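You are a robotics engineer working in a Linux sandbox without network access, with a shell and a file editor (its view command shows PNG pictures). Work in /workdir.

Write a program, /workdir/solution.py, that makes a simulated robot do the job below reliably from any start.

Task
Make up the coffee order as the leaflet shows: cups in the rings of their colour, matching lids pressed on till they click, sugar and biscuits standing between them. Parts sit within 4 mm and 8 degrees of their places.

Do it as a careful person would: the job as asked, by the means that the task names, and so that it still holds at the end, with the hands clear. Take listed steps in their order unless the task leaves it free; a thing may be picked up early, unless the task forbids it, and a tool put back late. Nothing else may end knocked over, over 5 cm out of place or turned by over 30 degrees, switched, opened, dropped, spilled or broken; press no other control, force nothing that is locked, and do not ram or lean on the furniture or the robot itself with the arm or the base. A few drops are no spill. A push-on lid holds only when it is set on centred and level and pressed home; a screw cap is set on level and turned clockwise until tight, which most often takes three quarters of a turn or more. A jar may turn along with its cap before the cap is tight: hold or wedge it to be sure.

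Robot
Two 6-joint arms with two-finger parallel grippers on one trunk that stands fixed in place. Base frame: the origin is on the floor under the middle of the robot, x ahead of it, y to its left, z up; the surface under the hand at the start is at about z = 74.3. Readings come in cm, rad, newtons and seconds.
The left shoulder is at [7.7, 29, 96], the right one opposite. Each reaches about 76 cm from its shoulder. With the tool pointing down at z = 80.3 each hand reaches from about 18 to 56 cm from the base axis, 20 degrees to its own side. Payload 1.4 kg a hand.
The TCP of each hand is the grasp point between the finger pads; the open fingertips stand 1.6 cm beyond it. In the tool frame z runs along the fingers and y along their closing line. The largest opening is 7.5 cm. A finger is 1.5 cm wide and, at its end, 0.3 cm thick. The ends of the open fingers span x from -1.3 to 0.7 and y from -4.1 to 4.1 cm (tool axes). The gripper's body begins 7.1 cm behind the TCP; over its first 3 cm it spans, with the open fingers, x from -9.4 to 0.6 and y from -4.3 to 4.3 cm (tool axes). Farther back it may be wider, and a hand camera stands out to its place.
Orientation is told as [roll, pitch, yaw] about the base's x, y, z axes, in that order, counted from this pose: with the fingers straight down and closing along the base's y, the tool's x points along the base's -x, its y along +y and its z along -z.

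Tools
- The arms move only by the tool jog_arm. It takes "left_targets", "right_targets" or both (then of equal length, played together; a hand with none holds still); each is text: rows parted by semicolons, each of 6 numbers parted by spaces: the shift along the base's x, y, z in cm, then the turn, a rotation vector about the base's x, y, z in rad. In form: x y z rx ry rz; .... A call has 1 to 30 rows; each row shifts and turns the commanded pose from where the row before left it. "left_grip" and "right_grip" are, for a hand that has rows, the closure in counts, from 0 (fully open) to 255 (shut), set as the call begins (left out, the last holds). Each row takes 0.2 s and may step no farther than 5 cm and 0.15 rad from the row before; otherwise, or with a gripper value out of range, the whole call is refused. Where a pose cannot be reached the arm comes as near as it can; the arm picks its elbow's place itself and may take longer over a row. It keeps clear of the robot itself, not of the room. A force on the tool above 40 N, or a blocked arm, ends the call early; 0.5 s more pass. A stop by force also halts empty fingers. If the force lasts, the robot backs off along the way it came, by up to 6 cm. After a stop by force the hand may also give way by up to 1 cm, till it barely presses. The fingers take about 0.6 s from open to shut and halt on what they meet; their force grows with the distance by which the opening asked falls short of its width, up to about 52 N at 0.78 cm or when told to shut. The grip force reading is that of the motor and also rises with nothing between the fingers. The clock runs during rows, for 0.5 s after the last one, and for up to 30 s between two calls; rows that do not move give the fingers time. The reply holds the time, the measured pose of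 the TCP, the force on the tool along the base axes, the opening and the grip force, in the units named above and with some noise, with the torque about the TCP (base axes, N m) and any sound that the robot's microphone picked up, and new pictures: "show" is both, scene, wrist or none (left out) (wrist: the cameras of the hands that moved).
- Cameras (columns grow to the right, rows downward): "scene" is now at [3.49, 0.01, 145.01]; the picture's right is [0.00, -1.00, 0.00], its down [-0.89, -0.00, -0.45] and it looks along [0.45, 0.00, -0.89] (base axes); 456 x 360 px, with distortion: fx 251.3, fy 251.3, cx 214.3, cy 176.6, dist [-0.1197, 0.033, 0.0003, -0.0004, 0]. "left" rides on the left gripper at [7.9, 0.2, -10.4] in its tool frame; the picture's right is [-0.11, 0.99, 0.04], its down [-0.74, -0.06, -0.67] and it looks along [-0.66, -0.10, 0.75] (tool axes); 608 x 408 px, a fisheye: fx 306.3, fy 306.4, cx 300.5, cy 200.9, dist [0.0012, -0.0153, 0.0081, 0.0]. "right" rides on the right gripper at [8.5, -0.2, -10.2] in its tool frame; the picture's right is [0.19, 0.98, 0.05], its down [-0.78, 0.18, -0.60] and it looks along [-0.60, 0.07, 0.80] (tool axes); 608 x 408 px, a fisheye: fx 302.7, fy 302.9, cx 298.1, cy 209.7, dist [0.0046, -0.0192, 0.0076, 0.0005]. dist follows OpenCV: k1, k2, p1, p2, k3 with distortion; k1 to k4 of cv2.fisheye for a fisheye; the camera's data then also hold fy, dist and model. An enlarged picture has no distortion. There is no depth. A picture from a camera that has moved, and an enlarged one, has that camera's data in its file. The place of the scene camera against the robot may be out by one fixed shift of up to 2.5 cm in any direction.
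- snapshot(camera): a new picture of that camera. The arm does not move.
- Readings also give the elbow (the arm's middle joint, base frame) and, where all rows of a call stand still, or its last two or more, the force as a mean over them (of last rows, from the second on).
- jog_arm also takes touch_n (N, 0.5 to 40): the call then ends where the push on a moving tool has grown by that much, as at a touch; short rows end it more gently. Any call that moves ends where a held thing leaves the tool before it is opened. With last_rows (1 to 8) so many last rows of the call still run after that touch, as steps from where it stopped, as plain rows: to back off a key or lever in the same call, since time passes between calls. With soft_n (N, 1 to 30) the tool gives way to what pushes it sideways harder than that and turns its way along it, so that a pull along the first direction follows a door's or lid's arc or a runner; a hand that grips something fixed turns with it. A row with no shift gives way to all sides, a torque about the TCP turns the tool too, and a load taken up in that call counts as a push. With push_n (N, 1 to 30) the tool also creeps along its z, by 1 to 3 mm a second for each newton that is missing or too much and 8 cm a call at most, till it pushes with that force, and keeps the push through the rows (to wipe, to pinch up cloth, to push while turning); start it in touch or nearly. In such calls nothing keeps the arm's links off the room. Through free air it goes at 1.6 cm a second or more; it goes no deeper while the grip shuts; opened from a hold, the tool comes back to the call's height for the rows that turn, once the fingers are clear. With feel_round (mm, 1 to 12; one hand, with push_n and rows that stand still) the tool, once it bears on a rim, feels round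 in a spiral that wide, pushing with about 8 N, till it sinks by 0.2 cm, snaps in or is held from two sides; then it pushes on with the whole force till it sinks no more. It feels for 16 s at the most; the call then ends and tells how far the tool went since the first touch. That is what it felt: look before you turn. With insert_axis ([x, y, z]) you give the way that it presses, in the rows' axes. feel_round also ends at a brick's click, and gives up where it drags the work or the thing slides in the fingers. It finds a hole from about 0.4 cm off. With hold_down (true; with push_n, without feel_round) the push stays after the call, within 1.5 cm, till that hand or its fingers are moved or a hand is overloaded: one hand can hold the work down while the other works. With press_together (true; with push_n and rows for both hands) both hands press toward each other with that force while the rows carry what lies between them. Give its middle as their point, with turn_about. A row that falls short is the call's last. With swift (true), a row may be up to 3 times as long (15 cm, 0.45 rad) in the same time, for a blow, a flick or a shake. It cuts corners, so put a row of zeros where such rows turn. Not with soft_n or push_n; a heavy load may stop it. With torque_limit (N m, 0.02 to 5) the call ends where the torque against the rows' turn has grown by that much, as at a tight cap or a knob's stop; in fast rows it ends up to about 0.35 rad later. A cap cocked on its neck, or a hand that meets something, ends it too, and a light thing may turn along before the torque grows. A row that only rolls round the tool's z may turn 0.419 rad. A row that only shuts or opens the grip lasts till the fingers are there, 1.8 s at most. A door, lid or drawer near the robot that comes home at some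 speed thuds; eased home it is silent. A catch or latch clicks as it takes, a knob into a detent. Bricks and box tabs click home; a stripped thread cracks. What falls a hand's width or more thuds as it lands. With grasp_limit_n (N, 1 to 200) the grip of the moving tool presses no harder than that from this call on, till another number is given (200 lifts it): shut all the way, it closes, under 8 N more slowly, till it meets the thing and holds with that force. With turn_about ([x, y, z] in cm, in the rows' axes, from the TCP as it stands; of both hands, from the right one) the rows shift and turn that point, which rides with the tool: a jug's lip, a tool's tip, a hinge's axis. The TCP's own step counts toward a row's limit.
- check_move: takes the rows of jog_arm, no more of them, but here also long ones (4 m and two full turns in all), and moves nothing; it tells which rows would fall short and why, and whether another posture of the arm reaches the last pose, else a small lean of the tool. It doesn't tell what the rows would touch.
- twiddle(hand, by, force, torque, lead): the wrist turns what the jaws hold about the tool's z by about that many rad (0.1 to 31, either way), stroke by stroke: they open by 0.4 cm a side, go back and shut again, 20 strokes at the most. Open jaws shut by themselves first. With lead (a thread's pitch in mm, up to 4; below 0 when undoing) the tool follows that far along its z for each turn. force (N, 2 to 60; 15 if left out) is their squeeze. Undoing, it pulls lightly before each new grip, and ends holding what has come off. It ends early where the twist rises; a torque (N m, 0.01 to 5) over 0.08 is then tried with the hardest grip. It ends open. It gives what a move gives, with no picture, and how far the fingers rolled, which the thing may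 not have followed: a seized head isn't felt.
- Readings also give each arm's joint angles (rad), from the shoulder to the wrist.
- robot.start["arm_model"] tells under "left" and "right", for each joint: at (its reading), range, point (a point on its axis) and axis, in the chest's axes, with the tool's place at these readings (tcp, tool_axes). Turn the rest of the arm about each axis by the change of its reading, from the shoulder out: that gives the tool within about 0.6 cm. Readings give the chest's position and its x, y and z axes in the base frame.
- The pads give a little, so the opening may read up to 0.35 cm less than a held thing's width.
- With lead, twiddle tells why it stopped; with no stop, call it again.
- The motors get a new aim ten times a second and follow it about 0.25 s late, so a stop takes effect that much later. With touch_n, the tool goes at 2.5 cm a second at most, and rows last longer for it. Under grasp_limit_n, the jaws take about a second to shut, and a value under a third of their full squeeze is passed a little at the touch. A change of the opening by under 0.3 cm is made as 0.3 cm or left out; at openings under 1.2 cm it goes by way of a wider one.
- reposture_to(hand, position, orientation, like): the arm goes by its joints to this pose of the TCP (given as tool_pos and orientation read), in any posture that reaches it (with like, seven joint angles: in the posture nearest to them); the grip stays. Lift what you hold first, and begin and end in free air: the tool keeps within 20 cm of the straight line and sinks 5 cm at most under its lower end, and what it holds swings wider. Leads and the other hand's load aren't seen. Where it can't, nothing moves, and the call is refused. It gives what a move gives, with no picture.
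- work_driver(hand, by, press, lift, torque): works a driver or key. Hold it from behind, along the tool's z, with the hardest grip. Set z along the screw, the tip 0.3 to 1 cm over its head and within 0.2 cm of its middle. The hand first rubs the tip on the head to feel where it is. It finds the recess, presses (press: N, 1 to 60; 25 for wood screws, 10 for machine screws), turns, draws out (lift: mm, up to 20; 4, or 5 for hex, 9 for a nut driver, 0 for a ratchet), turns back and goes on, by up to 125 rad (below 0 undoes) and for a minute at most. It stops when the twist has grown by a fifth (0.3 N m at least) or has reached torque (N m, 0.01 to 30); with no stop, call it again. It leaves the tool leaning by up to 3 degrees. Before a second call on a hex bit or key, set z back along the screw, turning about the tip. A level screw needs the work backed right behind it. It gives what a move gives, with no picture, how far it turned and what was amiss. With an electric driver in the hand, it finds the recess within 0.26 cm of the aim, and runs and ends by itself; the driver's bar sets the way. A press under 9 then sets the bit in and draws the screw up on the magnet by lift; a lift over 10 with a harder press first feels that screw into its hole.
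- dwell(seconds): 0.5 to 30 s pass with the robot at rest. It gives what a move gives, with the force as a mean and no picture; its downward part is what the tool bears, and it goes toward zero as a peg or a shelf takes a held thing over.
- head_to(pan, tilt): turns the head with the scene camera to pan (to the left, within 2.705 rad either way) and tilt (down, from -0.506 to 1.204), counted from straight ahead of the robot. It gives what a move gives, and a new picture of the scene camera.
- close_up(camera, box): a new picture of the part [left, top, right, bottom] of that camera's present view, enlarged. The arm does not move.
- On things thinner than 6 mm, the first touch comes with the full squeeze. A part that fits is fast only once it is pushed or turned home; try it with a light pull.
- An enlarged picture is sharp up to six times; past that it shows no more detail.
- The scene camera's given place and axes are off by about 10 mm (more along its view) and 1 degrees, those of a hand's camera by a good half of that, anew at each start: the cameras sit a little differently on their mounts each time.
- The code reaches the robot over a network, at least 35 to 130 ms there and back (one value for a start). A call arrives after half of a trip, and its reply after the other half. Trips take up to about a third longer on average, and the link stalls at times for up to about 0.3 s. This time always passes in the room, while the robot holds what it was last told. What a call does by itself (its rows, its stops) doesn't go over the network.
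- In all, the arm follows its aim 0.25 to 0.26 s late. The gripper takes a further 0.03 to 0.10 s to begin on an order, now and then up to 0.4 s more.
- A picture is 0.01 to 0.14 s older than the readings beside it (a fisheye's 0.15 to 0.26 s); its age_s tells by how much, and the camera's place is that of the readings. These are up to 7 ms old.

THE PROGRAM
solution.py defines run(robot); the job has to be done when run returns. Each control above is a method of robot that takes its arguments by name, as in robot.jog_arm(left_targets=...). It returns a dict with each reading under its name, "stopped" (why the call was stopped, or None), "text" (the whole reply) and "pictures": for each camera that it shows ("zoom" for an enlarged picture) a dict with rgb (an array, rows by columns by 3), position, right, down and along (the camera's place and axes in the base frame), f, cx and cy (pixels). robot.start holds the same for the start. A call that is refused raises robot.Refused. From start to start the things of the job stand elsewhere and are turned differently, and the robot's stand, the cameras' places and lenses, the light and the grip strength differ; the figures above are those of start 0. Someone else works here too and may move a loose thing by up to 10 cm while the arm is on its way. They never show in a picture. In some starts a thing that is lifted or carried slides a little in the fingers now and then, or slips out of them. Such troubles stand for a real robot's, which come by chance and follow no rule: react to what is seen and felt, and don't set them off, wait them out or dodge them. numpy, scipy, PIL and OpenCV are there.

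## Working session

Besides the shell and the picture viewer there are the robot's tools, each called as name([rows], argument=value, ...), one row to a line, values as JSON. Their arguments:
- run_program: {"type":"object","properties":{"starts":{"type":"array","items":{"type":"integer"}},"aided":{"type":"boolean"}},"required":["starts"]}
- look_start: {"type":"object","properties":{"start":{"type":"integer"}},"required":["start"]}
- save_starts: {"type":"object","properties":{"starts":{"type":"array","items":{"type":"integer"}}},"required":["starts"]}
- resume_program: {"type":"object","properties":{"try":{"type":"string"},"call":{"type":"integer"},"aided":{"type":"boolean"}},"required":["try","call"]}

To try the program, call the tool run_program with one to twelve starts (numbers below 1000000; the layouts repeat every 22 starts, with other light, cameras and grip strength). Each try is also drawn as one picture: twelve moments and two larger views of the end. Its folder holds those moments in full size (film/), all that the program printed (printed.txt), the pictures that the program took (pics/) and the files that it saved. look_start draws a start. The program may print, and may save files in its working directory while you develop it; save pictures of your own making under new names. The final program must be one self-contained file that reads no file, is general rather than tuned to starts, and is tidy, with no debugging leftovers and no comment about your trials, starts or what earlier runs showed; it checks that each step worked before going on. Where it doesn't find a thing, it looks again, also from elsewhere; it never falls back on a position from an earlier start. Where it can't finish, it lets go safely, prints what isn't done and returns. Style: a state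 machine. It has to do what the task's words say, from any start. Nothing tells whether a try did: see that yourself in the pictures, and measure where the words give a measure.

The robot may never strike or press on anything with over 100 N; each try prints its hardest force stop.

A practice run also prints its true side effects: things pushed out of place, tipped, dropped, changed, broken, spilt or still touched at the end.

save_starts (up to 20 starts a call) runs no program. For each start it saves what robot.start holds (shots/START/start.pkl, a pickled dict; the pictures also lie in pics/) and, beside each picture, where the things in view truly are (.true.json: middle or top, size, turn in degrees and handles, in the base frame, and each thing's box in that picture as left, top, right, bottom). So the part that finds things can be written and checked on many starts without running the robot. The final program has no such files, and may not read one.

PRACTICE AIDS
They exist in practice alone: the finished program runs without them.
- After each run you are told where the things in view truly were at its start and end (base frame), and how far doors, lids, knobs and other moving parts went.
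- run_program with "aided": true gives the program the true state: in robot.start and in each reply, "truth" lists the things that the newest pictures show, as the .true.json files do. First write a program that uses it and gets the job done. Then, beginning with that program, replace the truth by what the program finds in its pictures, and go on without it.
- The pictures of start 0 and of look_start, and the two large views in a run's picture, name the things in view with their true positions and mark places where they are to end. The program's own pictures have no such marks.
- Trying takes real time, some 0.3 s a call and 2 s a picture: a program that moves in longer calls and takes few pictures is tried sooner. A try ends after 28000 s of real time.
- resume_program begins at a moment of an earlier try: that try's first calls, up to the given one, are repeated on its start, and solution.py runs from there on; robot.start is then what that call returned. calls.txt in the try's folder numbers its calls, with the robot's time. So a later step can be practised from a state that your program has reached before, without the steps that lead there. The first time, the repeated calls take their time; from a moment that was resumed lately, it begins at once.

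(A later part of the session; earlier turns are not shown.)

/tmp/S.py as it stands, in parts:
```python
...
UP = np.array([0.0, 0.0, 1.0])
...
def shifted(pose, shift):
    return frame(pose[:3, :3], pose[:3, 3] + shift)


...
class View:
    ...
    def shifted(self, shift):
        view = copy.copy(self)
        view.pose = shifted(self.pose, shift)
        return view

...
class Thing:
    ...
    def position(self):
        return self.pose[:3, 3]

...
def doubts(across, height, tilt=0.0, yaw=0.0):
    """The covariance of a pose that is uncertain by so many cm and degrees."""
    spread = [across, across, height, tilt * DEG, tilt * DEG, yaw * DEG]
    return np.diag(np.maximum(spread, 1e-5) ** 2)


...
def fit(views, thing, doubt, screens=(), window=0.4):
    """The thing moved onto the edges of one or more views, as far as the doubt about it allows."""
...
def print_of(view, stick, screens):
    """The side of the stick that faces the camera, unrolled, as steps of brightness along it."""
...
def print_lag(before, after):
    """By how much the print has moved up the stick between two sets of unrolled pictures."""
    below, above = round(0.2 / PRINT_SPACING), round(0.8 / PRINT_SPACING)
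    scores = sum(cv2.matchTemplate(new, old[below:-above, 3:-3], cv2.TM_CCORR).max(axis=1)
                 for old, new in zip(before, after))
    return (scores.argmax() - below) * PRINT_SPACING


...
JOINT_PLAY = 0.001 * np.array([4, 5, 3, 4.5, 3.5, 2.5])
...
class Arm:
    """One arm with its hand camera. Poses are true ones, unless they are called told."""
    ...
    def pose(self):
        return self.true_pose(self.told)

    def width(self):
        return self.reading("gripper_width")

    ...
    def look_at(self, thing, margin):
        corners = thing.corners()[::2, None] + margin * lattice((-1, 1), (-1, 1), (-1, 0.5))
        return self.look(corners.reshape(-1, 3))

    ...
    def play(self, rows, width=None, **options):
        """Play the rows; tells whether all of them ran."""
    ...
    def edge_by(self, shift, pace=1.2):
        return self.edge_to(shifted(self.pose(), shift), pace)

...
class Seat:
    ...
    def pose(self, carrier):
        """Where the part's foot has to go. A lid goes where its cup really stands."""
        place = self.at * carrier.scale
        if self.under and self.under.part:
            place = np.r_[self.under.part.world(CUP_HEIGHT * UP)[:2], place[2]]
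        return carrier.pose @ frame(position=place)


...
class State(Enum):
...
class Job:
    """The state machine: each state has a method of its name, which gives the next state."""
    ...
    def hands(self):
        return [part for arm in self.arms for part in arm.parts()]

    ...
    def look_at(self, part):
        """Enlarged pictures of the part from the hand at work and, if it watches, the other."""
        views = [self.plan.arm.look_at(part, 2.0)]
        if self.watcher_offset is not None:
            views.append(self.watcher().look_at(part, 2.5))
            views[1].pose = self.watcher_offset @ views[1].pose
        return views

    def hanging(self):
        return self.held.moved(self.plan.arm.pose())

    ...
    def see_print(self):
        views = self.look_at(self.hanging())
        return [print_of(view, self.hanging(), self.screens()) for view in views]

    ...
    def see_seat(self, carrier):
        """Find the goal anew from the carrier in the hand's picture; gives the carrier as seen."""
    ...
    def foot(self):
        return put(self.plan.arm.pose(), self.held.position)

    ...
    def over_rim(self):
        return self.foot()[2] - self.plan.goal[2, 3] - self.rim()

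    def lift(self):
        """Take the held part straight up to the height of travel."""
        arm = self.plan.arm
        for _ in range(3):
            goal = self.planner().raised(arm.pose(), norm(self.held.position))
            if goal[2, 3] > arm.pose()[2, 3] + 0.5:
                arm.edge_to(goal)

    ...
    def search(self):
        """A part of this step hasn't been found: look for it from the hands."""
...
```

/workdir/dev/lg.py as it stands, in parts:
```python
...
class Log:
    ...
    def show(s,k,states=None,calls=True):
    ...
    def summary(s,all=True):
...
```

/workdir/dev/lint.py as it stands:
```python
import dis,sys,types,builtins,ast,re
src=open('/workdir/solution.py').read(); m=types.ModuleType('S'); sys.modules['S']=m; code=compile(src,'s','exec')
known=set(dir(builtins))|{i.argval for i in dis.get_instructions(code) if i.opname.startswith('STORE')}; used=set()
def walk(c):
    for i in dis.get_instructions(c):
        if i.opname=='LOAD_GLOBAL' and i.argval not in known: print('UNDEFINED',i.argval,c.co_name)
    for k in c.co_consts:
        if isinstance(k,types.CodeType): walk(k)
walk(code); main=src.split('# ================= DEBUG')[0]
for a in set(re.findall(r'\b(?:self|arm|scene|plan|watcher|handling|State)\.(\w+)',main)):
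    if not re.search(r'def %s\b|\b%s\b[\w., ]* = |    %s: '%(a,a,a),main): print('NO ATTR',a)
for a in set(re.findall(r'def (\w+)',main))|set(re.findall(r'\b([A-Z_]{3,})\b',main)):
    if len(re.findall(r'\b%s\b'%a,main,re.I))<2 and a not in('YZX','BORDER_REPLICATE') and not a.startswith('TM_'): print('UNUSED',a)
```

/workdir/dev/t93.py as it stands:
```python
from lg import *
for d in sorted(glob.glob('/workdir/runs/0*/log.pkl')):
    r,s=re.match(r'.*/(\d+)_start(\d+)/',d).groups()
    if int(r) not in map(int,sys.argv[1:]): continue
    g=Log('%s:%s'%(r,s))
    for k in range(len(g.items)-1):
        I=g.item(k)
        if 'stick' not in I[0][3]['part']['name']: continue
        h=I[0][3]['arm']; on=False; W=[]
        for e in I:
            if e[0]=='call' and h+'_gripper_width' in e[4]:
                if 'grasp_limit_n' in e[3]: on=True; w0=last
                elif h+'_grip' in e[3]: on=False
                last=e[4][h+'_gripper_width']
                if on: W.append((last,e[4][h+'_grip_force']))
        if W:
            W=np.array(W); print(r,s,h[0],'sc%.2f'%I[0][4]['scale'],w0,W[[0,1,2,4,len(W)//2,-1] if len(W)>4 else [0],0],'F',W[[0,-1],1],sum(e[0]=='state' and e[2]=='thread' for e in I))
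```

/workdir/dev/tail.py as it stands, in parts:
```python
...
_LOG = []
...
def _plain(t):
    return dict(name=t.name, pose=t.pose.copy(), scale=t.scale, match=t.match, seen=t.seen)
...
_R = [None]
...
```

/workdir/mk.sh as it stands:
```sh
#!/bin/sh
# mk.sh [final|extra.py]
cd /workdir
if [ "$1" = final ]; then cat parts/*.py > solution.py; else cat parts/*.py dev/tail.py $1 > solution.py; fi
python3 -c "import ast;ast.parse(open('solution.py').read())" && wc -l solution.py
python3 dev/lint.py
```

```bash
cd /workdir; cat > dev/x6.py <<'E'

# ---- practice only: how far off a stick may be and still enter
import re
_K = int(re.search(r"start(\d+)", os.getcwd()).group(1)); _rng = np.random.default_rng(_K)
_os = Job.open_seats
def _open(s):
    for n in ("black cup", "white cup", "biscuit"): s.attempts[n] = 99
    if s.attempts["sugar stick"] > 2: s.attempts["sugar stick"] = 99
    return _os(s)
Job.open_seats = _open
_g = Arm.grip
def _grip(self, width, **k):
    if width == 0: width, k = 0.9, dict(grasp_limit_n=3 if _K % 2 else 7)
    _g(self, width, **k)
Arm.grip = _grip
def _glide(self, path):
    rows, lead, slopes = [], self.lead, self.slopes()
    for shift in np.diff(path, axis=0):
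        turns = np.r_[shift, 0, 0, 0] @ inv(slopes)
        turns += (np.sign(turns) * JOINT_PLAY - lead) * np.clip(abs(turns) / 0.0015, 0, 1)
        lead = np.clip(lead + turns, -JOINT_PLAY, JOINT_PLAY)
        rows.append(turns @ slopes)
    self.play([*rows, *np.zeros((2, 6))])
def _tfoot(s):
    T = _R[0].truth; c = [t for t in T if t["name"] == "cup carrier"]; ss = [t for t in T if "stick" in t["name"]]
    if not c or not ss: return None
    P = s.foot()[:2] - s.scene.carrier.position[:2] + c[0]["centre"][:2]
    t = min(ss, key=lambda t: norm(P - t["centre"][:2]))
    return 2 * t["centre"][2] - t["top_z"] - c[0]["top_z"], t["top_z"] - c[0]["top_z"], t["centre"], t["size"]
_th = Job.thread
def _thread(s):
    n = s.visits[State.THREAD] - 1; arm = s.plan.arm
    trials = [(1, .1), (0, .1), (1, .18), (0, .18), (1, .26), (0, .26), (1, .34)]
    if n >= len(trials): return State.INSERT
    dither, off = trials[n]; ang = _rng.uniform(0, 2 * np.pi); want = off * np.array([np.cos(ang), np.sin(ang), 0])
    carrier = s.scene.carrier
    def rec():
        nonlocal carrier
        carrier = s.see_seat(carrier); v0 = len(_VIEWS); p = s.see_print()
        steps.append(dict(off=s.foot() - s.plan.goal[:3, 3], over=s.over_rim(), print=p, views=(v0, v0 + 1), truth=_tfoot(s), width=arm.width(), hang=_plain(s.hanging()), carrier=_plain(carrier), woff=s.watcher_offset, tool=arm.pose()))
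        steps[-1]["lag"] = [print_lag([a], [b]) for a, b in zip(steps[0]["print"], p)] + [print_lag(steps[0]["print"], p)]
        return steps[-1]["lag"][-1]
    steps = []
    for h in (0.25, 0.1):
        arm.edge_by((s.plan.goal[:3, 3] + want - s.foot()) * (1, 1, 0) - (s.over_rim() - h) * UP)
    rec()
    if dither:
        u = np.linspace(0, 1, 29); r = 0.22 * np.clip(np.minimum(u, 1 - u) * 7, 0, 1); a = u * 7 * np.pi
        _glide(arm, np.c_[r * np.cos(a), r * np.sin(a), -(s.over_rim() + 0.55) * u])
        lag = rec()
    for depth in ((0.85, 1.2) if dither else (0.15, 0.35, 0.55, 0.85, 1.2)):
        if steps[-1]["lag"][-1] > 0.3: break
        arm.edge_by((s.plan.goal[:3, 3] + want - s.foot()) * (1, 1, 0) - (s.over_rim() + depth) * UP)
        rec()
    _LOG.append(("trial", dither, off, ang, steps))
    s.lift(); s.visits[State.AIM] = 0
    return State.MEASURE
Job.thread = _thread
E
./mk.sh dev/x6.py | head -5
```

```text
2245 solution.py
NO ATTR mean
UNUSED MORPH_OPEN
UNUSED INTER_LINEAR
UNUSED ZYZ
```

run_program(starts=[12,14,16,95,200,223,228,249], aided=true)

```text
start 12: the program ran to its end; ended at 130 s after 80 calls; force stops 0; side effects: order sugar is still touched; picture: runs/026_start12/film.png
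truly, at the start (base frame, cm): cup carrier middle [40.5, 2.5, 76.0], turned 57.0 degrees; black piccolo cup middle [30.6, 23.6, 77.5], turned -98.0 degrees; black piccolo cup middle [45.7, 20.4, 77.5], turned -109.0 degrees; white piccolo cup middle [36.3, -20.7, 77.5], turned -114.0 degrees; white piccolo cup middle [46.9, -24.1, 77.5], turned -80.0 degrees; wrapped biscuit middle [61.5, 25.6, 78.6], turned 83.0 degrees; sugar stick middle [62.2, 31.5, 78.8]; wrapped biscuit middle [58.0, -25.8, 78.6], turned 83.0 degrees; sugar stick middle [57.2, -31.7, 78.8]; black piccolo lid middle [35.7, 35.4, 75.3], turned -106.0 degrees; black piccolo lid middle [51.7, 31.6, 75.3], turned -46.0 degrees; white piccolo lid middle [29.1, -33.9, 75.3], turned 36.0 degrees; white piccolo lid middle [47.9, -36.8, 75.3], turned 47.0 degrees; sugar caddy middle [57.6, -28.5, 75.8], turned -97.0 degrees
truly, at the end (base frame, cm): cup carrier middle [40.5, 2.5, 76.0], turned 57.0 degrees; black piccolo cup middle [30.6, 23.6, 77.5], turned -98.0 degrees; black piccolo cup middle [45.7, 20.4, 77.5], turned -109.0 degrees; white piccolo cup middle [36.3, -20.7, 77.5], turned -114.0 degrees; white piccolo cup middle [46.9, -24.1, 77.5], turned -80.0 degrees; wrapped biscuit middle [61.5, 25.6, 78.6], turned 83.0 degrees; sugar stick middle [62.2, 31.5, 78.8]; sugar stick middle [38.8, 3.7, 81.2]; black piccolo lid middle [35.7, 35.4, 75.3], turned -106.0 degrees; black piccolo lid middle [51.7, 31.6, 75.3], turned -46.0 degrees; white piccolo lid middle [29.1, -33.9, 75.3], turned 36.0 degrees; white piccolo lid middle [47.9, -36.8, 75.3], turned 47.0 degrees; leaflet middle [73.9, -1.2, 86.9], turned -82.0 degrees; sugar caddy middle [61.9, 28.4, 75.8], turned -97.0 degrees
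Traceback (most recent call last):
  File "solution.py", line 2227, in rec
    steps.append(dict(off=s.foot() - s.plan.goal[:3, 3], over=s.over_rim(), print=p, views=(v0, v0 + 1), truth=_tfoot(s), width=arm.width(), hang=_plain(s.hanging()), carrier=_plain(carrier), woff=s.watcher_offset, tool=arm.pose()))
                                                                                                               ~~~~~~^^^
  File "solution.py", line 2216, in _tfoot
    return 2 * t["centre"][2] - t["top_z"] - c[0]["top_z"], t["top_z"] - c[0]["top_z"], t["centre"], t["size"]
                                             ~~~~^^^^^^^^^
KeyError: 'top_z'
calls 80 views 44 real 234 cpu 25

start 14: the program ran to its end; ended at 146 s after 97 calls; force stops 0; side effects: order sugar is still touched; picture: runs/026_start14/film.png
truly, at the start (base frame, cm): cup carrier middle [45.2, 10.0, 76.3], turned -165.0 degrees; black piccolo cup middle [31.8, 27.2, 77.9], turned 35.0 degrees; black piccolo cup middle [43.6, 25.9, 77.9], turned -68.0 degrees; white piccolo cup middle [39.3, -14.6, 77.9], turned -61.0 degrees; white piccolo cup middle [54.5, -4.4, 77.9], turned -70.0 degrees; wrapped biscuit middle [55.3, 32.4, 79.1], turned 107.0 degrees; sugar stick middle [53.5, 38.3, 79.2]; wrapped biscuit middle [70.0, -13.4, 79.1], turned 95.0 degrees; sugar stick middle [70.5, -19.6, 79.2]; black piccolo lid middle [28.0, 36.5, 75.5], turned -2.0 degrees; black piccolo lid middle [40.8, 40.2, 75.5], turned -11.0 degrees; white piccolo lid middle [37.1, -27.7, 75.5], turned -12.0 degrees; white piccolo lid middle [52.1, -15.2, 75.5], turned 77.0 degrees; sugar caddy middle [54.5, 35.2, 76.1], turned -73.0 degrees; leaflet middle [73.0, 16.9, 87.7], turned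 -86.0 degrees
truly, at the end (base frame, cm): cup carrier middle [45.2, 10.0, 76.3], turned -165.0 degrees; black piccolo cup middle [31.8, 27.2, 77.9], turned 35.0 degrees; black piccolo cup middle [43.6, 25.9, 77.9], turned -68.0 degrees; white piccolo cup middle [39.3, -14.6, 77.9], turned -61.0 degrees; white piccolo cup middle [54.5, -4.4, 77.9], turned -70.0 degrees; wrapped biscuit middle [55.3, 32.4, 79.1], turned 107.0 degrees; sugar stick middle [44.5, 12.1, 81.6]; wrapped biscuit middle [70.0, -13.4, 79.1], turned 95.0 degrees; sugar stick middle [70.5, -19.6, 79.2]; black piccolo lid middle [28.0, 36.5, 75.5], turned -2.0 degrees; black piccolo lid middle [40.8, 40.2, 75.5], turned -11.0 degrees; white piccolo lid middle [37.1, -27.7, 75.5], turned -12.0 degrees; white piccolo lid middle [52.1, -15.2, 75.5], turned 77.0 degrees; sugar caddy middle [54.5, 35.2, 76.1], turned -73.0 degrees; leaflet middle [73.0, 16.9, 87.7], turned -86.0 degrees; sugar caddy middle [70.2, -16.3, 76.1], turned -85.0 degrees
Traceback (most recent call last):
  File "solution.py", line 2227, in rec
    steps.append(dict(off=s.foot() - s.plan.goal[:3, 3], over=s.over_rim(), print=p, views=(v0, v0 + 1), truth=_tfoot(s), width=arm.width(), hang=_plain(s.hanging()), carrier=_plain(carrier), woff=s.watcher_offset, tool=arm.pose()))
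                                                                                                               ~~~~~~^^^
  File "solution.py", line 2216, in _tfoot
    return 2 * t["centre"][2] - t["top_z"] - c[0]["top_z"], t["top_z"] - c[0]["top_z"], t["centre"], t["size"]
                                             ~~~~^^^^^^^^^
KeyError: 'top_z'
calls 97 views 53 real 268 cpu 28

start 16: the program ran to its end; ended at 139 s after 82 calls; force stops 0; side effects: order sugar is still touched; picture: runs/026_start16/film.png
truly, at the start (base frame, cm): cup carrier middle [42.4, 4.1, 75.8], turned -7.0 degrees; black piccolo cup middle [36.7, 21.8, 77.5], turned 67.0 degrees; black piccolo cup middle [49.0, 22.2, 77.5], turned -57.0 degrees; white piccolo cup middle [35.9, -16.9, 77.5], turned -133.0 degrees; white piccolo cup middle [47.5, -19.0, 77.5], turned 152.0 degrees; wrapped biscuit middle [59.0, 24.2, 78.7], turned 89.0 degrees; sugar stick middle [59.1, 30.6, 78.8]; wrapped biscuit middle [58.1, -16.5, 78.7], turned 78.0 degrees; sugar stick middle [56.7, -22.7, 78.8]; black piccolo lid middle [34.0, 33.6, 75.1], turned -91.0 degrees; black piccolo lid middle [44.9, 37.1, 75.1], turned -42.0 degrees; white piccolo lid middle [36.5, -33.2, 75.1], turned 85.0 degrees; white piccolo lid middle [47.8, -37.7, 75.1], turned 74.0 degrees; sugar caddy middle [57.5, -19.4, 75.6], turned -102.0 degrees; sugar caddy middle [59.1, 27.2, 75.6], turned -91.0 degrees
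truly, at the end (base frame, cm): cup carrier middle [42.4, 4.1, 75.8], turned -7.0 degrees; black piccolo cup middle [36.7, 21.8, 77.5], turned 67.0 degrees; black piccolo cup middle [49.0, 22.2, 77.5], turned -57.0 degrees; white piccolo cup middle [35.9, -16.9, 77.5], turned -133.0 degrees; white piccolo cup middle [47.5, -19.0, 77.5], turned 152.0 degrees; wrapped biscuit middle [59.0, 24.2, 78.7], turned 89.0 degrees; sugar stick middle [59.1, 30.6, 78.8]; wrapped biscuit middle [58.1, -16.5, 78.7], turned 78.0 degrees; sugar stick middle [42.0, 1.9, 81.4]; black piccolo lid middle [34.0, 33.6, 75.1], turned -91.0 degrees; black piccolo lid middle [44.9, 37.1, 75.1], turned -42.0 degrees; white piccolo lid middle [36.5, -33.2, 75.1], turned 85.0 degrees; white piccolo lid middle [47.8, -37.7, 75.1], turned 74.0 degrees; sugar caddy middle [57.5, -19.4, 75.6], turned -102.0 degrees; sugar caddy middle [59.1, 27.2, 75.6], turned -91.0 degrees; leaflet middle [75.2, 10.7, 88.5], turned -89.0 degrees
Traceback (most recent call last):
  File "solution.py", line 2227, in rec
    steps.append(dict(off=s.foot() - s.plan.goal[:3, 3], over=s.over_rim(), print=p, views=(v0, v0 + 1), truth=_tfoot(s), width=arm.width(), hang=_plain(s.hanging()), carrier=_plain(carrier), woff=s.watcher_offset, tool=arm.pose()))
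                                                                                                               ~~~~~~^^^
  File "solution.py", line 2216, in _tfoot
    return 2 * t["centre"][2] - t["top_z"] - c[0]["top_z"], t["top_z"] - c[0]["top_z"], t["centre"], t["size"]
                                             ~~~~^^^^^^^^^
KeyError: 'top_z'
calls 82 views 45 real 247 cpu 24

start 95: the program ran to its end; ended at 137 s after 87 calls; force stops 0; side effects: order sugar is still touched; picture: runs/026_start95/film.png
truly, at the start (base frame, cm): cup carrier middle [33.3, 4.8, 75.2], turned -177.0 degrees; black piccolo cup middle [21.8, 23.5, 76.8], turned -96.0 degrees; black piccolo cup middle [36.4, 20.4, 76.8], turned -83.0 degrees; white piccolo cup middle [29.4, -17.5, 76.8], turned -80.0 degrees; white piccolo cup middle [37.9, -16.8, 76.8], turned -120.0 degrees; wrapped biscuit middle [52.6, 25.4, 77.9], turned 76.0 degrees; sugar stick middle [54.0, 31.2, 78.0]; wrapped biscuit middle [47.4, -26.0, 77.9], turned 75.0 degrees; sugar stick middle [45.9, -31.8, 78.0]; black piccolo lid middle [31.6, 36.1, 74.5], turned -142.0 degrees; black piccolo lid middle [44.2, 33.3, 74.5], turned -65.0 degrees; white piccolo lid middle [26.0, -31.3, 74.5], turned -13.0 degrees; white piccolo lid middle [34.9, -34.8, 74.5], turned 41.0 degrees; sugar caddy middle [53.3, 28.1, 75.0], turned -104.0 degrees; leaflet middle [66.2, 0.4, 87.9], turned -100.0 degrees; sugar caddy middle [46.7, -28.7, 75.0], turned -105.0 degrees
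truly, at the end (base frame, cm): cup carrier middle [33.3, 4.8, 75.2], turned -177.0 degrees; black piccolo cup middle [21.8, 23.5, 76.8], turned -96.0 degrees; black piccolo cup middle [36.4, 20.4, 76.8], turned -83.0 degrees; white piccolo cup middle [29.4, -17.5, 76.8], turned -80.0 degrees; white piccolo cup middle [37.9, -16.8, 76.8], turned -120.0 degrees; wrapped biscuit middle [52.6, 25.4, 77.9], turned 76.0 degrees; sugar stick middle [54.0, 31.2, 78.0]; sugar stick middle [33.3, 2.6, 80.4]; black piccolo lid middle [31.6, 36.1, 74.5], turned -142.0 degrees; black piccolo lid middle [44.2, 33.3, 74.5], turned -65.0 degrees; white piccolo lid middle [26.0, -31.3, 74.5], turned -13.0 degrees; white piccolo lid middle [34.9, -34.8, 74.5], turned 41.0 degrees; leaflet middle [66.2, 0.4, 87.9], turned -100.0 degrees; sugar caddy middle [53.3, 28.1, 75.0], turned -104.0 degrees; sugar caddy middle [46.7, -28.7, 75.0], turned -105.0 degrees
Traceback (most recent call last):
  File "solution.py", line 2227, in rec
    steps.append(dict(off=s.foot() - s.plan.goal[:3, 3], over=s.over_rim(), print=p, views=(v0, v0 + 1), truth=_tfoot(s), width=arm.width(), hang=_plain(s.hanging()), carrier=_plain(carrier), woff=s.watcher_offset, tool=arm.pose()))
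                                                                                                               ~~~~~~^^^
  File "solution.py", line 2216, in _tfoot
    return 2 * t["centre"][2] - t["top_z"] - c[0]["top_z"], t["top_z"] - c[0]["top_z"], t["centre"], t["size"]
                                             ~~~~^^^^^^^^^
KeyError: 'top_z'
calls 87 views 44 real 241 cpu 23

start 200: the program ran to its end; ended at 347 s after 292 calls; force stops 0; side effects: order sugar is still touched; picture: runs/026_start200/film.png
truly, at the start (base frame, cm): cup carrier middle [41.7, 6.3, 74.6], turned 90.0 degrees; black piccolo cup middle [30.7, 27.8, 76.1], turned 67.0 degrees; black piccolo cup middle [45.8, 25.5, 76.1], turned -69.0 degrees; white piccolo cup middle [40.6, -13.7, 76.1], turned -80.0 degrees; white piccolo cup middle [49.0, -13.6, 76.1], turned -92.0 degrees; wrapped biscuit middle [58.5, 28.5, 77.1], turned 115.0 degrees; sugar stick middle [56.2, 33.6, 77.2]; wrapped biscuit middle [63.5, -13.1, 77.1], turned 88.0 degrees; sugar stick middle [63.3, -18.7, 77.2]; black piccolo lid middle [33.1, 39.9, 74.0], turned -65.0 degrees; black piccolo lid middle [51.1, 45.0, 74.0], turned -62.0 degrees; white piccolo lid middle [40.9, -24.9, 74.0], turned -52.0 degrees; white piccolo lid middle [55.6, -27.4, 74.0], turned 100.0 degrees; sugar caddy middle [57.4, 30.9, 74.4], turned -65.0 degrees; leaflet middle [76.5, 6.4, 85.8], turned -84.0 degrees
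truly, at the end (base frame, cm): cup carrier middle [41.7, 6.3, 74.6], turned 90.0 degrees; black piccolo cup middle [30.7, 27.8, 76.1], turned 67.0 degrees; black piccolo cup middle [45.8, 25.5, 76.1], turned -69.0 degrees; white piccolo cup middle [40.6, -13.7, 76.1], turned -80.0 degrees; white piccolo cup middle [49.0, -13.6, 76.1], turned -92.0 degrees; sugar stick middle [39.8, 6.3, 79.5]; wrapped biscuit middle [63.5, -13.1, 77.1], turned 88.0 degrees; sugar stick middle [63.3, -18.7, 77.2]; black piccolo lid middle [33.1, 39.9, 74.0], turned -65.0 degrees; white piccolo lid middle [40.9, -24.9, 74.0], turned -52.0 degrees; white piccolo lid middle [55.6, -27.4, 74.0], turned 100.0 degrees; sugar caddy middle [57.4, 30.9, 74.4], turned -65.0 degrees; sugar caddy middle [63.4, -15.7, 74.4], turned -92.0 degrees; leaflet middle [76.5, 6.4, 85.8], turned -84.0 degrees
Traceback (most recent call last):
  File "solution.py", line 2227, in rec
    steps.append(dict(off=s.foot() - s.plan.goal[:3, 3], over=s.over_rim(), print=p, views=(v0, v0 + 1), truth=_tfoot(s), width=arm.width(), hang=_plain(s.hanging()), carrier=_plain(carrier), woff=s.watcher_offset, tool=arm.pose()))
                                                                                                               ~~~~~~^^^
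  File "solution.py", line 2216, in _tfoot
    return 2 * t["centre"][2] - t["top_z"] - c[0]["top_z"], t["top_z"] - c[0]["top_z"], t["centre"], t["size"]
                                             ~~~~^^^^^^^^^
KeyError: 'top_z'
calls 292 views 143 real 520 cpu 48

start 223: the program ran to its end; ended at 133 s after 80 calls; force stops 0; side effects: order sugar is still touched; picture: runs/026_start223/film.png
truly, at the start (base frame, cm): cup carrier middle [42.6, 0.1, 75.3], turned -175.0 degrees; black piccolo cup middle [36.1, 23.3, 76.8], turned -85.0 degrees; black piccolo cup middle [59.6, 15.6, 76.8], turned -60.0 degrees; white piccolo cup middle [31.6, -16.5, 76.8], turned -106.0 degrees; white piccolo cup middle [43.8, -19.2, 76.8], turned -37.0 degrees; wrapped biscuit middle [64.9, 26.1, 77.9], turned 86.0 degrees; sugar stick middle [65.1, 31.8, 78.0]; wrapped biscuit middle [66.2, -17.5, 77.9], turned 66.0 degrees; sugar stick middle [63.8, -22.7, 78.0]; black piccolo lid middle [41.4, 37.2, 74.6], turned 138.0 degrees; black piccolo lid middle [50.1, 27.3, 74.6], turned -92.0 degrees; white piccolo lid middle [39.4, -34.4, 74.6], turned -22.0 degrees; white piccolo lid middle [56.0, -32.3, 74.6], turned 60.0 degrees; sugar caddy middle [65.0, 28.8, 75.1], turned -92.0 degrees
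truly, at the end (base frame, cm): cup carrier middle [42.6, 0.1, 75.3], turned -175.0 degrees; black piccolo cup middle [36.1, 23.3, 76.8], turned -85.0 degrees; black piccolo cup middle [59.6, 15.6, 76.8], turned -60.0 degrees; white piccolo cup middle [31.6, -16.5, 76.8], turned -106.0 degrees; white piccolo cup middle [43.8, -19.2, 76.8], turned -37.0 degrees; wrapped biscuit middle [64.9, 26.1, 77.9], turned 86.0 degrees; sugar stick middle [42.9, -2.0, 80.5]; wrapped biscuit middle [66.2, -17.5, 77.9], turned 66.0 degrees; sugar stick middle [63.8, -22.7, 78.0]; black piccolo lid middle [41.4, 37.2, 74.6], turned 138.0 degrees; black piccolo lid middle [50.1, 27.3, 74.6], turned -92.0 degrees; white piccolo lid middle [39.4, -34.4, 74.6], turned -22.0 degrees; white piccolo lid middle [56.0, -32.3, 74.6], turned 60.0 degrees; sugar caddy middle [65.1, -19.9, 75.1], turned -114.0 degrees; leaflet middle [79.1, 11.1, 88.2], turned -91.0 degrees; sugar caddy middle [65.0, 28.8, 75.1], turned -92.0 degrees
Traceback (most recent call last):
  File "solution.py", line 2227, in rec
    steps.append(dict(off=s.foot() - s.plan.goal[:3, 3], over=s.over_rim(), print=p, views=(v0, v0 + 1), truth=_tfoot(s), width=arm.width(), hang=_plain(s.hanging()), carrier=_plain(carrier), woff=s.watcher_offset, tool=arm.pose()))
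                                                                                                               ~~~~~~^^^
  File "solution.py", line 2216, in _tfoot
    return 2 * t["centre"][2] - t["top_z"] - c[0]["top_z"], t["top_z"] - c[0]["top_z"], t["centre"], t["size"]
                                             ~~~~^^^^^^^^^
KeyError: 'top_z'
calls 80 views 44 real 236 cpu 25

start 228: the program ran to its end; ended at 138 s after 84 calls; force stops 0; side effects: order sugar is still touched; picture: runs/026_start228/film.png
truly, at the start (base frame, cm): cup carrier middle [39.1, 3.1, 74.7], turned -96.0 degrees; black piccolo cup middle [30.8, 25.0, 76.4], turned 127.0 degrees; black piccolo cup middle [44.4, 24.6, 76.4], turned -85.0 degrees; white piccolo cup middle [32.4, -16.3, 76.4], turned -65.0 degrees; white piccolo cup middle [41.7, -16.9, 76.4], turned -10.0 degrees; wrapped biscuit middle [56.0, 30.4, 77.6], turned -94.0 degrees; sugar stick middle [55.8, 36.9, 77.7]; wrapped biscuit middle [53.6, -19.0, 77.6], turned 88.0 degrees; sugar stick middle [54.1, -25.4, 77.7]; black piccolo lid middle [31.1, 38.7, 73.9], turned -22.0 degrees; black piccolo lid middle [45.4, 35.1, 73.9], turned -58.0 degrees; white piccolo lid middle [27.4, -29.8, 73.9], turned 31.0 degrees; white piccolo lid middle [44.1, -33.7, 73.9], turned 52.0 degrees; sugar caddy middle [53.8, -22.0, 74.4], turned -86.0 degrees; sugar caddy middle [55.9, 33.4, 74.4], turned -88.0 degrees; leaflet middle [68.4, 2.9, 86.9], turned -90.0 degrees
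truly, at the end (base frame, cm): cup carrier middle [39.1, 3.1, 74.7], turned -96.0 degrees; black piccolo cup middle [30.8, 25.0, 76.4], turned 127.0 degrees; black piccolo cup middle [44.4, 24.6, 76.4], turned -85.0 degrees; white piccolo cup middle [32.4, -16.3, 76.4], turned -65.0 degrees; white piccolo cup middle [41.7, -16.9, 76.4], turned -10.0 degrees; sugar stick middle [41.2, 2.8, 80.0]; wrapped biscuit middle [53.6, -19.0, 77.6], turned 88.0 degrees; sugar stick middle [54.1, -25.4, 77.7]; black piccolo lid middle [31.1, 38.7, 73.9], turned -22.0 degrees; black piccolo lid middle [45.4, 35.1, 73.9], turned -58.0 degrees; white piccolo lid middle [27.4, -29.8, 73.9], turned 31.0 degrees; white piccolo lid middle [44.1, -33.7, 73.9], turned 52.0 degrees; leaflet middle [68.4, 2.9, 86.9], turned -90.0 degrees; sugar caddy middle [53.8, -22.0, 74.4], turned -86.0 degrees; sugar caddy middle [55.9, 33.4, 74.4], turned -88.0 degrees
Traceback (most recent call last):
  File "solution.py", line 2227, in rec
    steps.append(dict(off=s.foot() - s.plan.goal[:3, 3], over=s.over_rim(), print=p, views=(v0, v0 + 1), truth=_tfoot(s), width=arm.width(), hang=_plain(s.hanging()), carrier=_plain(carrier), woff=s.watcher_offset, tool=arm.pose()))
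                                                                                                               ~~~~~~^^^
  File "solution.py", line 2216, in _tfoot
    return 2 * t["centre"][2] - t["top_z"] - c[0]["top_z"], t["top_z"] - c[0]["top_z"], t["centre"], t["size"]
                                             ~~~~^^^^^^^^^
KeyError: 'top_z'
calls 84 views 47 real 247 cpu 24

start 249: the program ran to its end; ended at 188 s after 141 calls; force stops 0; side effects: none; picture: runs/026_start249/film.png
truly, at the start (base frame, cm): cup carrier middle [33.3, 4.8, 75.2], turned -177.0 degrees; black piccolo cup middle [21.8, 23.5, 76.8], turned -96.0 degrees; black piccolo cup middle [36.4, 20.4, 76.8], turned -83.0 degrees; white piccolo cup middle [29.4, -17.5, 76.8], turned -80.0 degrees; white piccolo cup middle [37.9, -16.8, 76.8], turned -120.0 degrees; wrapped biscuit middle [52.6, 25.4, 77.9], turned 76.0 degrees; sugar stick middle [54.1, 31.2, 78.0]; wrapped biscuit middle [47.4, -26.0, 77.9], turned 75.0 degrees; sugar stick middle [45.9, -31.8, 78.0]; black piccolo lid middle [31.6, 36.1, 74.5], turned -142.0 degrees; black piccolo lid middle [44.2, 33.3, 74.5], turned -65.0 degrees; white piccolo lid middle [25.9, -31.3, 74.5], turned -13.0 degrees; white piccolo lid middle [34.9, -34.8, 74.5], turned 41.0 degrees; sugar caddy middle [53.3, 28.1, 75.0], turned -104.0 degrees; sugar caddy middle [46.7, -28.7, 75.0], turned -105.0 degrees; leaflet middle [66.2, 0.4, 87.9], turned -100.0 degrees
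truly, at the end (base frame, cm): cup carrier middle [33.3, 4.8, 75.2], turned -177.0 degrees; black piccolo cup middle [21.8, 23.5, 76.8], turned -96.0 degrees; black piccolo cup middle [36.4, 20.4, 76.8], turned -83.0 degrees; white piccolo cup middle [29.4, -17.5, 76.8], turned -80.0 degrees; white piccolo cup middle [37.9, -16.8, 76.8], turned -120.0 degrees; wrapped biscuit middle [52.6, 25.4, 77.9], turned 76.0 degrees; wrapped biscuit middle [47.4, -26.0, 77.9], turned 75.0 degrees; sugar stick middle [45.9, -31.8, 78.0]; black piccolo lid middle [31.6, 36.1, 74.5], turned -142.0 degrees; black piccolo lid middle [44.2, 33.3, 74.5], turned -65.0 degrees; white piccolo lid middle [25.9, -31.3, 74.5], turned -13.0 degrees; white piccolo lid middle [34.9, -34.8, 74.5], turned 41.0 degrees; leaflet middle [66.2, 0.4, 87.9], turned -100.0 degrees; sugar caddy middle [46.7, -28.7, 75.0], turned -105.0 degrees; sugar caddy middle [53.3, 28.1, 75.0], turned -104.0 degrees
Traceback (most recent call last):
  File "solution.py", line 2227, in rec
    steps.append(dict(off=s.foot() - s.plan.goal[:3, 3], over=s.over_rim(), print=p, views=(v0, v0 + 1), truth=_tfoot(s), width=arm.width(), hang=_plain(s.hanging()), carrier=_plain(carrier), woff=s.watcher_offset, tool=arm.pose()))
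                                                                                                               ~~~~~~^^^
  File "solution.py", line 2216, in _tfoot
    return 2 * t["centre"][2] - t["top_z"] - c[0]["top_z"], t["top_z"] - c[0]["top_z"], t["centre"], t["size"]
                                             ~~~~^^^^^^^^^
KeyError: 'top_z'
calls 141 views 74 real 276 cpu 27
```

```bash
cd /workdir/dev; export OMP_NUM_THREADS=1; python3 t93.py 26; python3 - <<'E'
from lg import *
for r in ('26:200','26:249'):
    g=Log(r); g.summary()
    for k in range(min(2,len(g.items)-1)): g.show(k,states=['grasp','carry','back_off'])
E
```

```text
026 12 r sc0.98 2.71 [0.87 0.87 0.87 0.87 0.87 0.87] F [0.3 0.5] 0
026 14 l sc1.03 2.81 [0.87 0.87 0.87 0.87 0.87 0.87] F [3.  2.7] 0
026 16 r sc1.05 2.78 [0.81 0.81 0.81 0.81 0.81 0.81] F [3.1 2.5] 0
026 200 l sc0.92 2.6 [1. 1. 1. 1. 1. 1.] F [0.1 0. ] 0
026 200 l sc0.92 2.74 [0.83 0.83 0.83 0.85 0.85 0.85] F [0.2 0.1] 0
026 223 l sc0.95 2.64 [0.87 0.87 0.87 0.87 0.87 0.87] F [0.1 0. ] 0
026 228 l sc1.07 2.81 [0.87 0.87 0.87 0.87 0.87 0.87] F [2.8 2.1] 0
026 249 l sc1.00 2.72 [0.99 0.99 0.99 0.99 0.99 0.99] F [0. 0.] 0
026 95 r sc1.00 2.74 [0.78 0.96 0.96 0.96 0.96 0.96] F [2.8 0.2] 0
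#0 c42 sugar stick l m2.0 t0 l20>20 agcmAmAmAAAAAAAAAAPcccmAIRt   <m0.69 t43 [42 -4 78] T[63 -19 77]>
#1 c252 sugar stick l m1.7 t0 l20>20 agcmA  
#0 call 42 sugar stick left merit 2.0 lean 20 at [55.5 33.8] hd 8 -> [43.1 6.8] hd -30
-- grasp
51 [0.01 -0.00 -1.00]  -> [55.92 34.07 8.88] F [0 1 1] w2.60 g0 T[56.2 33.6 77.2] 
52 [0.01 -0.00 -1.00]  -> [55.86 34.07 7.72] F [0 -0 1] w2.60 g0 T[56.2 33.6 77.2] 
53 [0.00 -0.00 -0.85]  -> [55.90 34.06 6.92] F [0 -0 1] w2.60 g0 T[56.2 33.6 77.2] 
54 [0.00 0.00 0.00] {'grasp_limit_n': 7, 'grip': 224} -> [55.79 34.06 6.48] F [1 0 0] w1.00 g0 T[56.2 33.5 77.2] 
55 [0.13 0.01 3.02]  -> [55.69 34.05 8.88] F [0 0 -1] w1.00 g0 T[56.2 33.6 77.2] 
56 [-0.04 0.00 6.17]  -> [55.81 34.10 15.16] F [0 -0 -1] w1.00 g0 T[56.2 33.6 77.2] 
     v29 held stick m0.00 n0 d[0.00 0.00 0.00] r[0.0 0.0 0.0] at [55.87 34.12 8.70]
     v29 held stick m0.00 n0 d[0.00 0.00 0.00] r[0.0 0.0 0.0] at [55.87 34.12 8.70]
     v29 held stick m0.75 n18 d[-0.77 -0.23 -3.55] r[3.0 -21.1 -0.1] at [55.10 33.89 5.15]
     v29 held stick m0.00 n0 d[0.00 0.00 0.00] r[0.0 0.0 0.0] at [55.87 34.12 8.70]
     v29 held stick m0.60 n15 d[-0.00 0.01 -0.01] r[2.3 -0.0 -0.0] at [55.10 33.90 5.14]
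     v29 held stick m0.62 n16 d[0.05 0.03 0.00] r[2.3 0.1 -0.0] at [55.29 33.94 4.78]
     v29 held stick m0.62 n16 d[0.10 0.04 0.02] r[2.1 0.3 -0.0] at [55.48 33.97 4.42]
     v29 held stick m0.61 n17 d[0.14 0.05 0.03] r[2.1 0.5 0.0] at [55.66 34.01 4.06]
     v29 held stick m0.71 n20 d[-0.01 0.04 -0.05] r[-0.6 2.5 -0.0] at [55.65 34.01 3.61]
-- carry
58 [-0.03 -0.00 3.55]  -> [55.83 34.07 18.84] F [-1 -1 -1] w1.00 g0 T[56.2 33.6 77.2] 
59 [-12.98 -28.29 -0.20]  -> [43.28 6.66 19.11] F [0 1 -0] w1.00 g0 T[56.2 33.6 77.2] 
-- carry
211 [-0.07 0.28 6.57]  -> [45.10 6.23 12.45] F [-0 1 -2] w1.00 g0 T[56.2 33.6 77.2] {'left hand out of reach, approached as far as the arm can': 'row 4 (row 4: joint 4 at its end (1 is at the shoulder); short by 1.0 cm and 0.0 rad)'}
212 [-0.08 0.26 6.05]  -> [44.83 6.56 13.40] F [8 -5 -1] w1.00 g0 T[56.2 33.6 77.2] {'left hand out of reach, approached as far as the arm can': 'row 4 (row 4: joint 4 at its end (1 is at the shoulder); short by 1.1 cm and 0.0 rad)'}
213 [-0.09 0.23 5.10]  -> [44.08 6.98 13.63] F [-1 1 -1] w1.00 g0 T[56.2 33.6 77.2] {'left hand out of reach, approached as far as the arm can': 'row 3 (row 3: joint 4 at its end (1 is at the shoulder); short by 0.6 cm and 0.0 rad)'}
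214 [-14.22 -22.13 5.66]  -> [39.02 0.40 15.80] F [3 -3 0] w1.00 g0 T[63.3 -18.7 77.2] {'left hand out of reach, approached as far as the arm can': 'row 8 (row 8: the arm would meet the other arm; short by 1.1 cm and 0.035 rad)'}
-- carry
215 [-0.04 0.13 2.69]  -> [39.08 0.43 18.93] F [-1 1 -2] w1.00 g0 T[63.3 -18.7 77.2] 
216 [-9.10 -15.57 0.36]  -> [39.03 0.31 18.70] F [2 -2 -0] w1.00 g0 T[63.3 -18.7 77.2] {'left hand out of reach, approached as far as the arm can': 'row 2 (row 2: the arm would meet the other arm; short by 0.4 cm and 0.017 rad)'}
-- carry
217 [-9.06 -15.35 0.46]  -> [38.99 0.26 18.71] F [1 -0 -1] w1.00 g0 T[63.3 -18.7 77.2] {'left hand out of reach, approached as far as the arm can': 'row 2 (row 2: the arm would meet the other arm; short by 0.4 cm and 0.017 rad)'}
#1 call 252 sugar stick left merit 1.7 lean 20 at [55.4 33.7] hd 3 -> [39.3 6.9] hd -66
-- grasp
261 [-0.09 -0.01 -1.36]  -> [55.69 34.13 8.45] F [-2 -1 0] w2.74 g0 T[56.2 33.6 77.2] 
262 [0.01 -0.00 -1.00]  -> [55.83 34.15 7.65] F [-0 0 1] w2.74 g0 T[56.2 33.6 77.2] 
263 [0.00 -0.00 -0.80]  -> [55.74 34.16 6.81] F [0 -0 0] w2.74 g0 T[56.2 33.6 77.2] 
264 [0.00 0.00 0.00] {'grasp_limit_n': 7, 'grip': 224} -> [55.70 34.16 6.48] F [0 -0 1] w0.83 g0 T[56.2 33.6 77.2] 
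265 [0.13 0.01 3.02]  -> [55.69 34.15 8.97] F [-1 0 -1] w0.83 g0 T[56.3 33.7 79.3] 
266 [-0.04 -0.00 6.00]  -> [55.68 34.19 14.83] F [0 -0 -1] w0.83 g0 T[56.3 33.8 85.2] 
     v127 held stick m1.00 n43 d[0.25 0.13 0.17] r[1.2 -0.5 -0.0] at [55.93 34.31 8.69]
     v127 held stick m1.00 n43 d[0.25 0.13 0.17] r[1.2 -0.5 -0.0] at [55.93 34.31 8.69]
     v127 held stick m1.00 n36 d[0.57 0.15 0.00] r[1.9 -19.3 -0.1] at [56.25 34.33 8.52]
     v127 held stick m0.63 n27 d[0.01 0.12 0.00] r[1.1 -0.2 0.0] at [55.69 34.30 8.51]
     v127 held stick m1.00 n43 d[-0.03 -0.00 0.05] r[0.1 -0.7 -0.0] at [55.89 34.31 8.74]
     v127 held stick m1.00 n43 d[0.18 0.00 0.19] r[0.0 -1.2 -0.0] at [56.10 34.32 8.48]
     v127 held stick m0.48 n20 d[-0.09 -0.01 -0.00] r[0.0 -1.1 0.0] at [55.84 34.32 7.89]
     v127 held stick m0.40 n17 d[-0.04 0.01 0.00] r[0.5 -0.7 -0.0] at [55.88 34.35 7.49]
     v127 held stick m0.31 n13 d[-0.00 0.02 0.00] r[0.5 -0.3 0.0] at [55.92 34.36 7.09]
-- carry
268 [-16.67 -28.40 -0.07]  -> [39.58 6.78 15.22] F [-2 0 -1] w0.85 g1 T[39.9 6.2 85.7] 
#0 c46 sugar stick l m2.0 t0 l20>20 agcmAmAmAAA  
#0 call 46 sugar stick left merit 2.0 lean 20 at [54.2 31.2] hd 3 -> [33.9 2.9] hd -45
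-- grasp
55 [0.00 -0.01 -1.00]  -> [54.60 31.30 8.99] F [0 -1 0] w2.72 g0 T[54.1 31.2 78.0] 
56 [0.00 -0.01 -1.00]  -> [54.60 31.27 8.01] F [-0 -1 -0] w2.72 g0 T[54.1 31.2 78.0] 
57 [0.00 -0.01 -0.74]  -> [54.53 31.25 7.21] F [0 1 1] w2.72 g0 T[54.1 31.2 78.0] 
58 [0.00 0.00 0.00] {'grasp_limit_n': 3, 'grip': 224} -> [54.49 31.27 6.93] F [-0 0 1] w0.99 g0 T[54.0 31.2 78.0] 
59 [0.13 0.00 2.99]  -> [54.51 31.31 9.30] F [1 -1 -0] w0.99 g0 T[54.0 31.2 78.0] 
60 [-0.04 0.01 6.71]  -> [54.57 31.22 15.96] F [-0 -1 -1] w0.99 g0 T[54.0 31.2 78.0] 
     v28 held stick m0.00 n0 d[0.00 0.00 0.00] r[0.0 0.0 0.0] at [54.80 31.23 9.33]
     v28 held stick m0.00 n0 d[0.00 0.00 0.00] r[0.0 0.0 0.0] at [54.80 31.23 9.33]
     v28 held stick m0.36 n12 d[0.72 -0.09 -2.80] r[5.1 -24.1 -0.8] at [55.52 31.14 6.54]
     v28 held stick m0.00 n0 d[0.00 0.00 0.00] r[0.0 0.0 0.0] at [54.80 31.23 9.33]
     v28 held stick m0.44 n14 d[0.04 0.04 -0.00] r[4.3 -3.0 -0.0] at [55.56 31.18 6.53]
     v28 held stick m0.42 n14 d[0.11 0.01 0.03] r[3.7 -2.1 -0.0] at [55.79 31.18 6.20]
     v28 held stick m0.42 n14 d[0.21 0.00 0.05] r[3.9 -1.7 -0.0] at [56.05 31.21 5.86]
     v28 held stick m0.44 n15 d[0.31 -0.01 0.08] r[3.7 -1.3 0.0] at [56.31 31.23 5.52]
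     v28 held stick m0.48 n15 d[0.40 -0.03 0.12] r[3.7 -1.1 0.0] at [56.56 31.24 5.19]
-- carry
62 [-0.03 0.00 4.35]  -> [54.59 31.25 20.63] F [-2 -0 -1] w0.99 g0 T[54.0 31.2 78.0] 
63 [-20.97 -29.54 -0.24]  -> [34.06 2.75 20.58] F [-2 1 0] w0.99 g0 T[54.0 31.2 78.0] 
```

```bash
cd /workdir; cat > dev/x6.py <<'E'

# ---- practice only: how far off a stick may be and still enter
import re
_K = int(re.search(r"start(\d+)", os.getcwd()).group(1)); _rng = np.random.default_rng(_K); _SC = [1]
_os = Job.open_seats
def _open(s):
    _SC[0] = s.scene.carrier.scale
    for n in ("black cup", "white cup", "biscuit"): s.attempts[n] = 99
    if s.attempts["sugar stick"] > 1: s.attempts["sugar stick"] = 99
    return _os(s)
Job.open_seats = _open
_g = Arm.grip
def _grip(self, width, **k):
    _g(self, width or 0.72 * _SC[0], **k)
Arm.grip = _grip
def _tfoot(s):
    try:
        T = _R[0].truth; c = [t for t in T if t["name"] == "cup carrier"][0]; ss = [t for t in T if "stick" in t["name"]]
        P = s.foot()[:2] - s.scene.carrier.position[:2] + c["centre"][:2]; top = c["centre"][2] + c["size"][2] / 2
        t = min(ss, key=lambda t: norm(P - t["centre"][:2]))
        return 2 * t["centre"][2] - t["top_z"] - top, t["top_z"] - top, t["centre"], t["size"]
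    except Exception: return None
def _thread(s):
    n = s.visits[State.THREAD] - 1; arm = s.plan.arm
    trials = [0, 0, .07, 0, .1, .13, 0, .17, 0]
    last = n >= len(trials) - 1
    if n > len(trials) + 1: return State.INSERT
    off = trials[min(n, len(trials) - 1)]; ang = _rng.uniform(0, 2 * np.pi); want = off * np.array([np.cos(ang), np.sin(ang), 0])
    steps = []; stride = (0.12, 0.22)[(n + _K) % 2]
    arm.edge_by(1.0 * UP)
    arm.edge_by((s.plan.goal[:3, 3] + want - s.foot()) * (1, 1, 0) - (s.over_rim() - 0.7) * UP)
    carrier = s.see_seat(s.scene.carrier)
    def rec():
        v0 = len(_VIEWS); part = s.hanging()
        views, screens = s.look_at(part), s.hands()
        p = [print_of(view, part, s.screens()) for view in views]; poses = [v.pose.copy() for v in views]
        for view in views:
            seen = fit(view, carrier, doubts(0.3, 0), screens + [part], window=0.5)
            view.pose = shifted(view.pose, carrier.position - seen.position)
        found = fit(views, part, doubts(0.15, 0.1 if s.over_rim() > .2 else .01, 1), screens + [carrier], window=0.5)
        steps.append(dict(off=s.foot() - s.plan.goal[:3, 3], seen=found.position - s.plan.goal[:3, 3], found=_plain(found), goal=s.plan.goal, poses=poses, over=s.over_rim(), print=p, views=(v0, v0 + 1), truth=_tfoot(s), width=arm.width(),
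                          hang=_plain(part), carrier=_plain(carrier), tool=arm.pose(), told=arm.told, screens=[_plain(t) for t in screens], call=_R[0].n))
        steps[-1]["lag"] = [print_lag([a], [b]) for a, b in zip(steps[0]["print"], p)] + [print_lag(steps[0]["print"], p)]
        return steps[-1]
    r = rec()
    while s.over_rim() > -1.1 and r["lag"][-1] < 0.25 and len(steps) < 25:
        side = (want - r["seen"]) * (1, 1, 0) if s.over_rim() > -0.1 else (want - r["off"]) * (1, 1, 0)
        arm.edge_by(np.clip(0.8 * side, -.2, .2) - (stride if s.over_rim() > -0.4 else 0.35) * UP)
        r = rec()
    _LOG.append(("trial", stride, off, ang, steps))
    if last and r["lag"][-1] < 0.25: return State.INSERT
    s.lift(); s.visits[State.AIM] = 3
    return State.MEASURE
Job.thread = _thread
E
./mk.sh dev/x6.py | head -1
```

```text
2241 solution.pyException ignored on flushing sys.stdout:
BrokenPipeError: [Errno 32] Broken pipe
```

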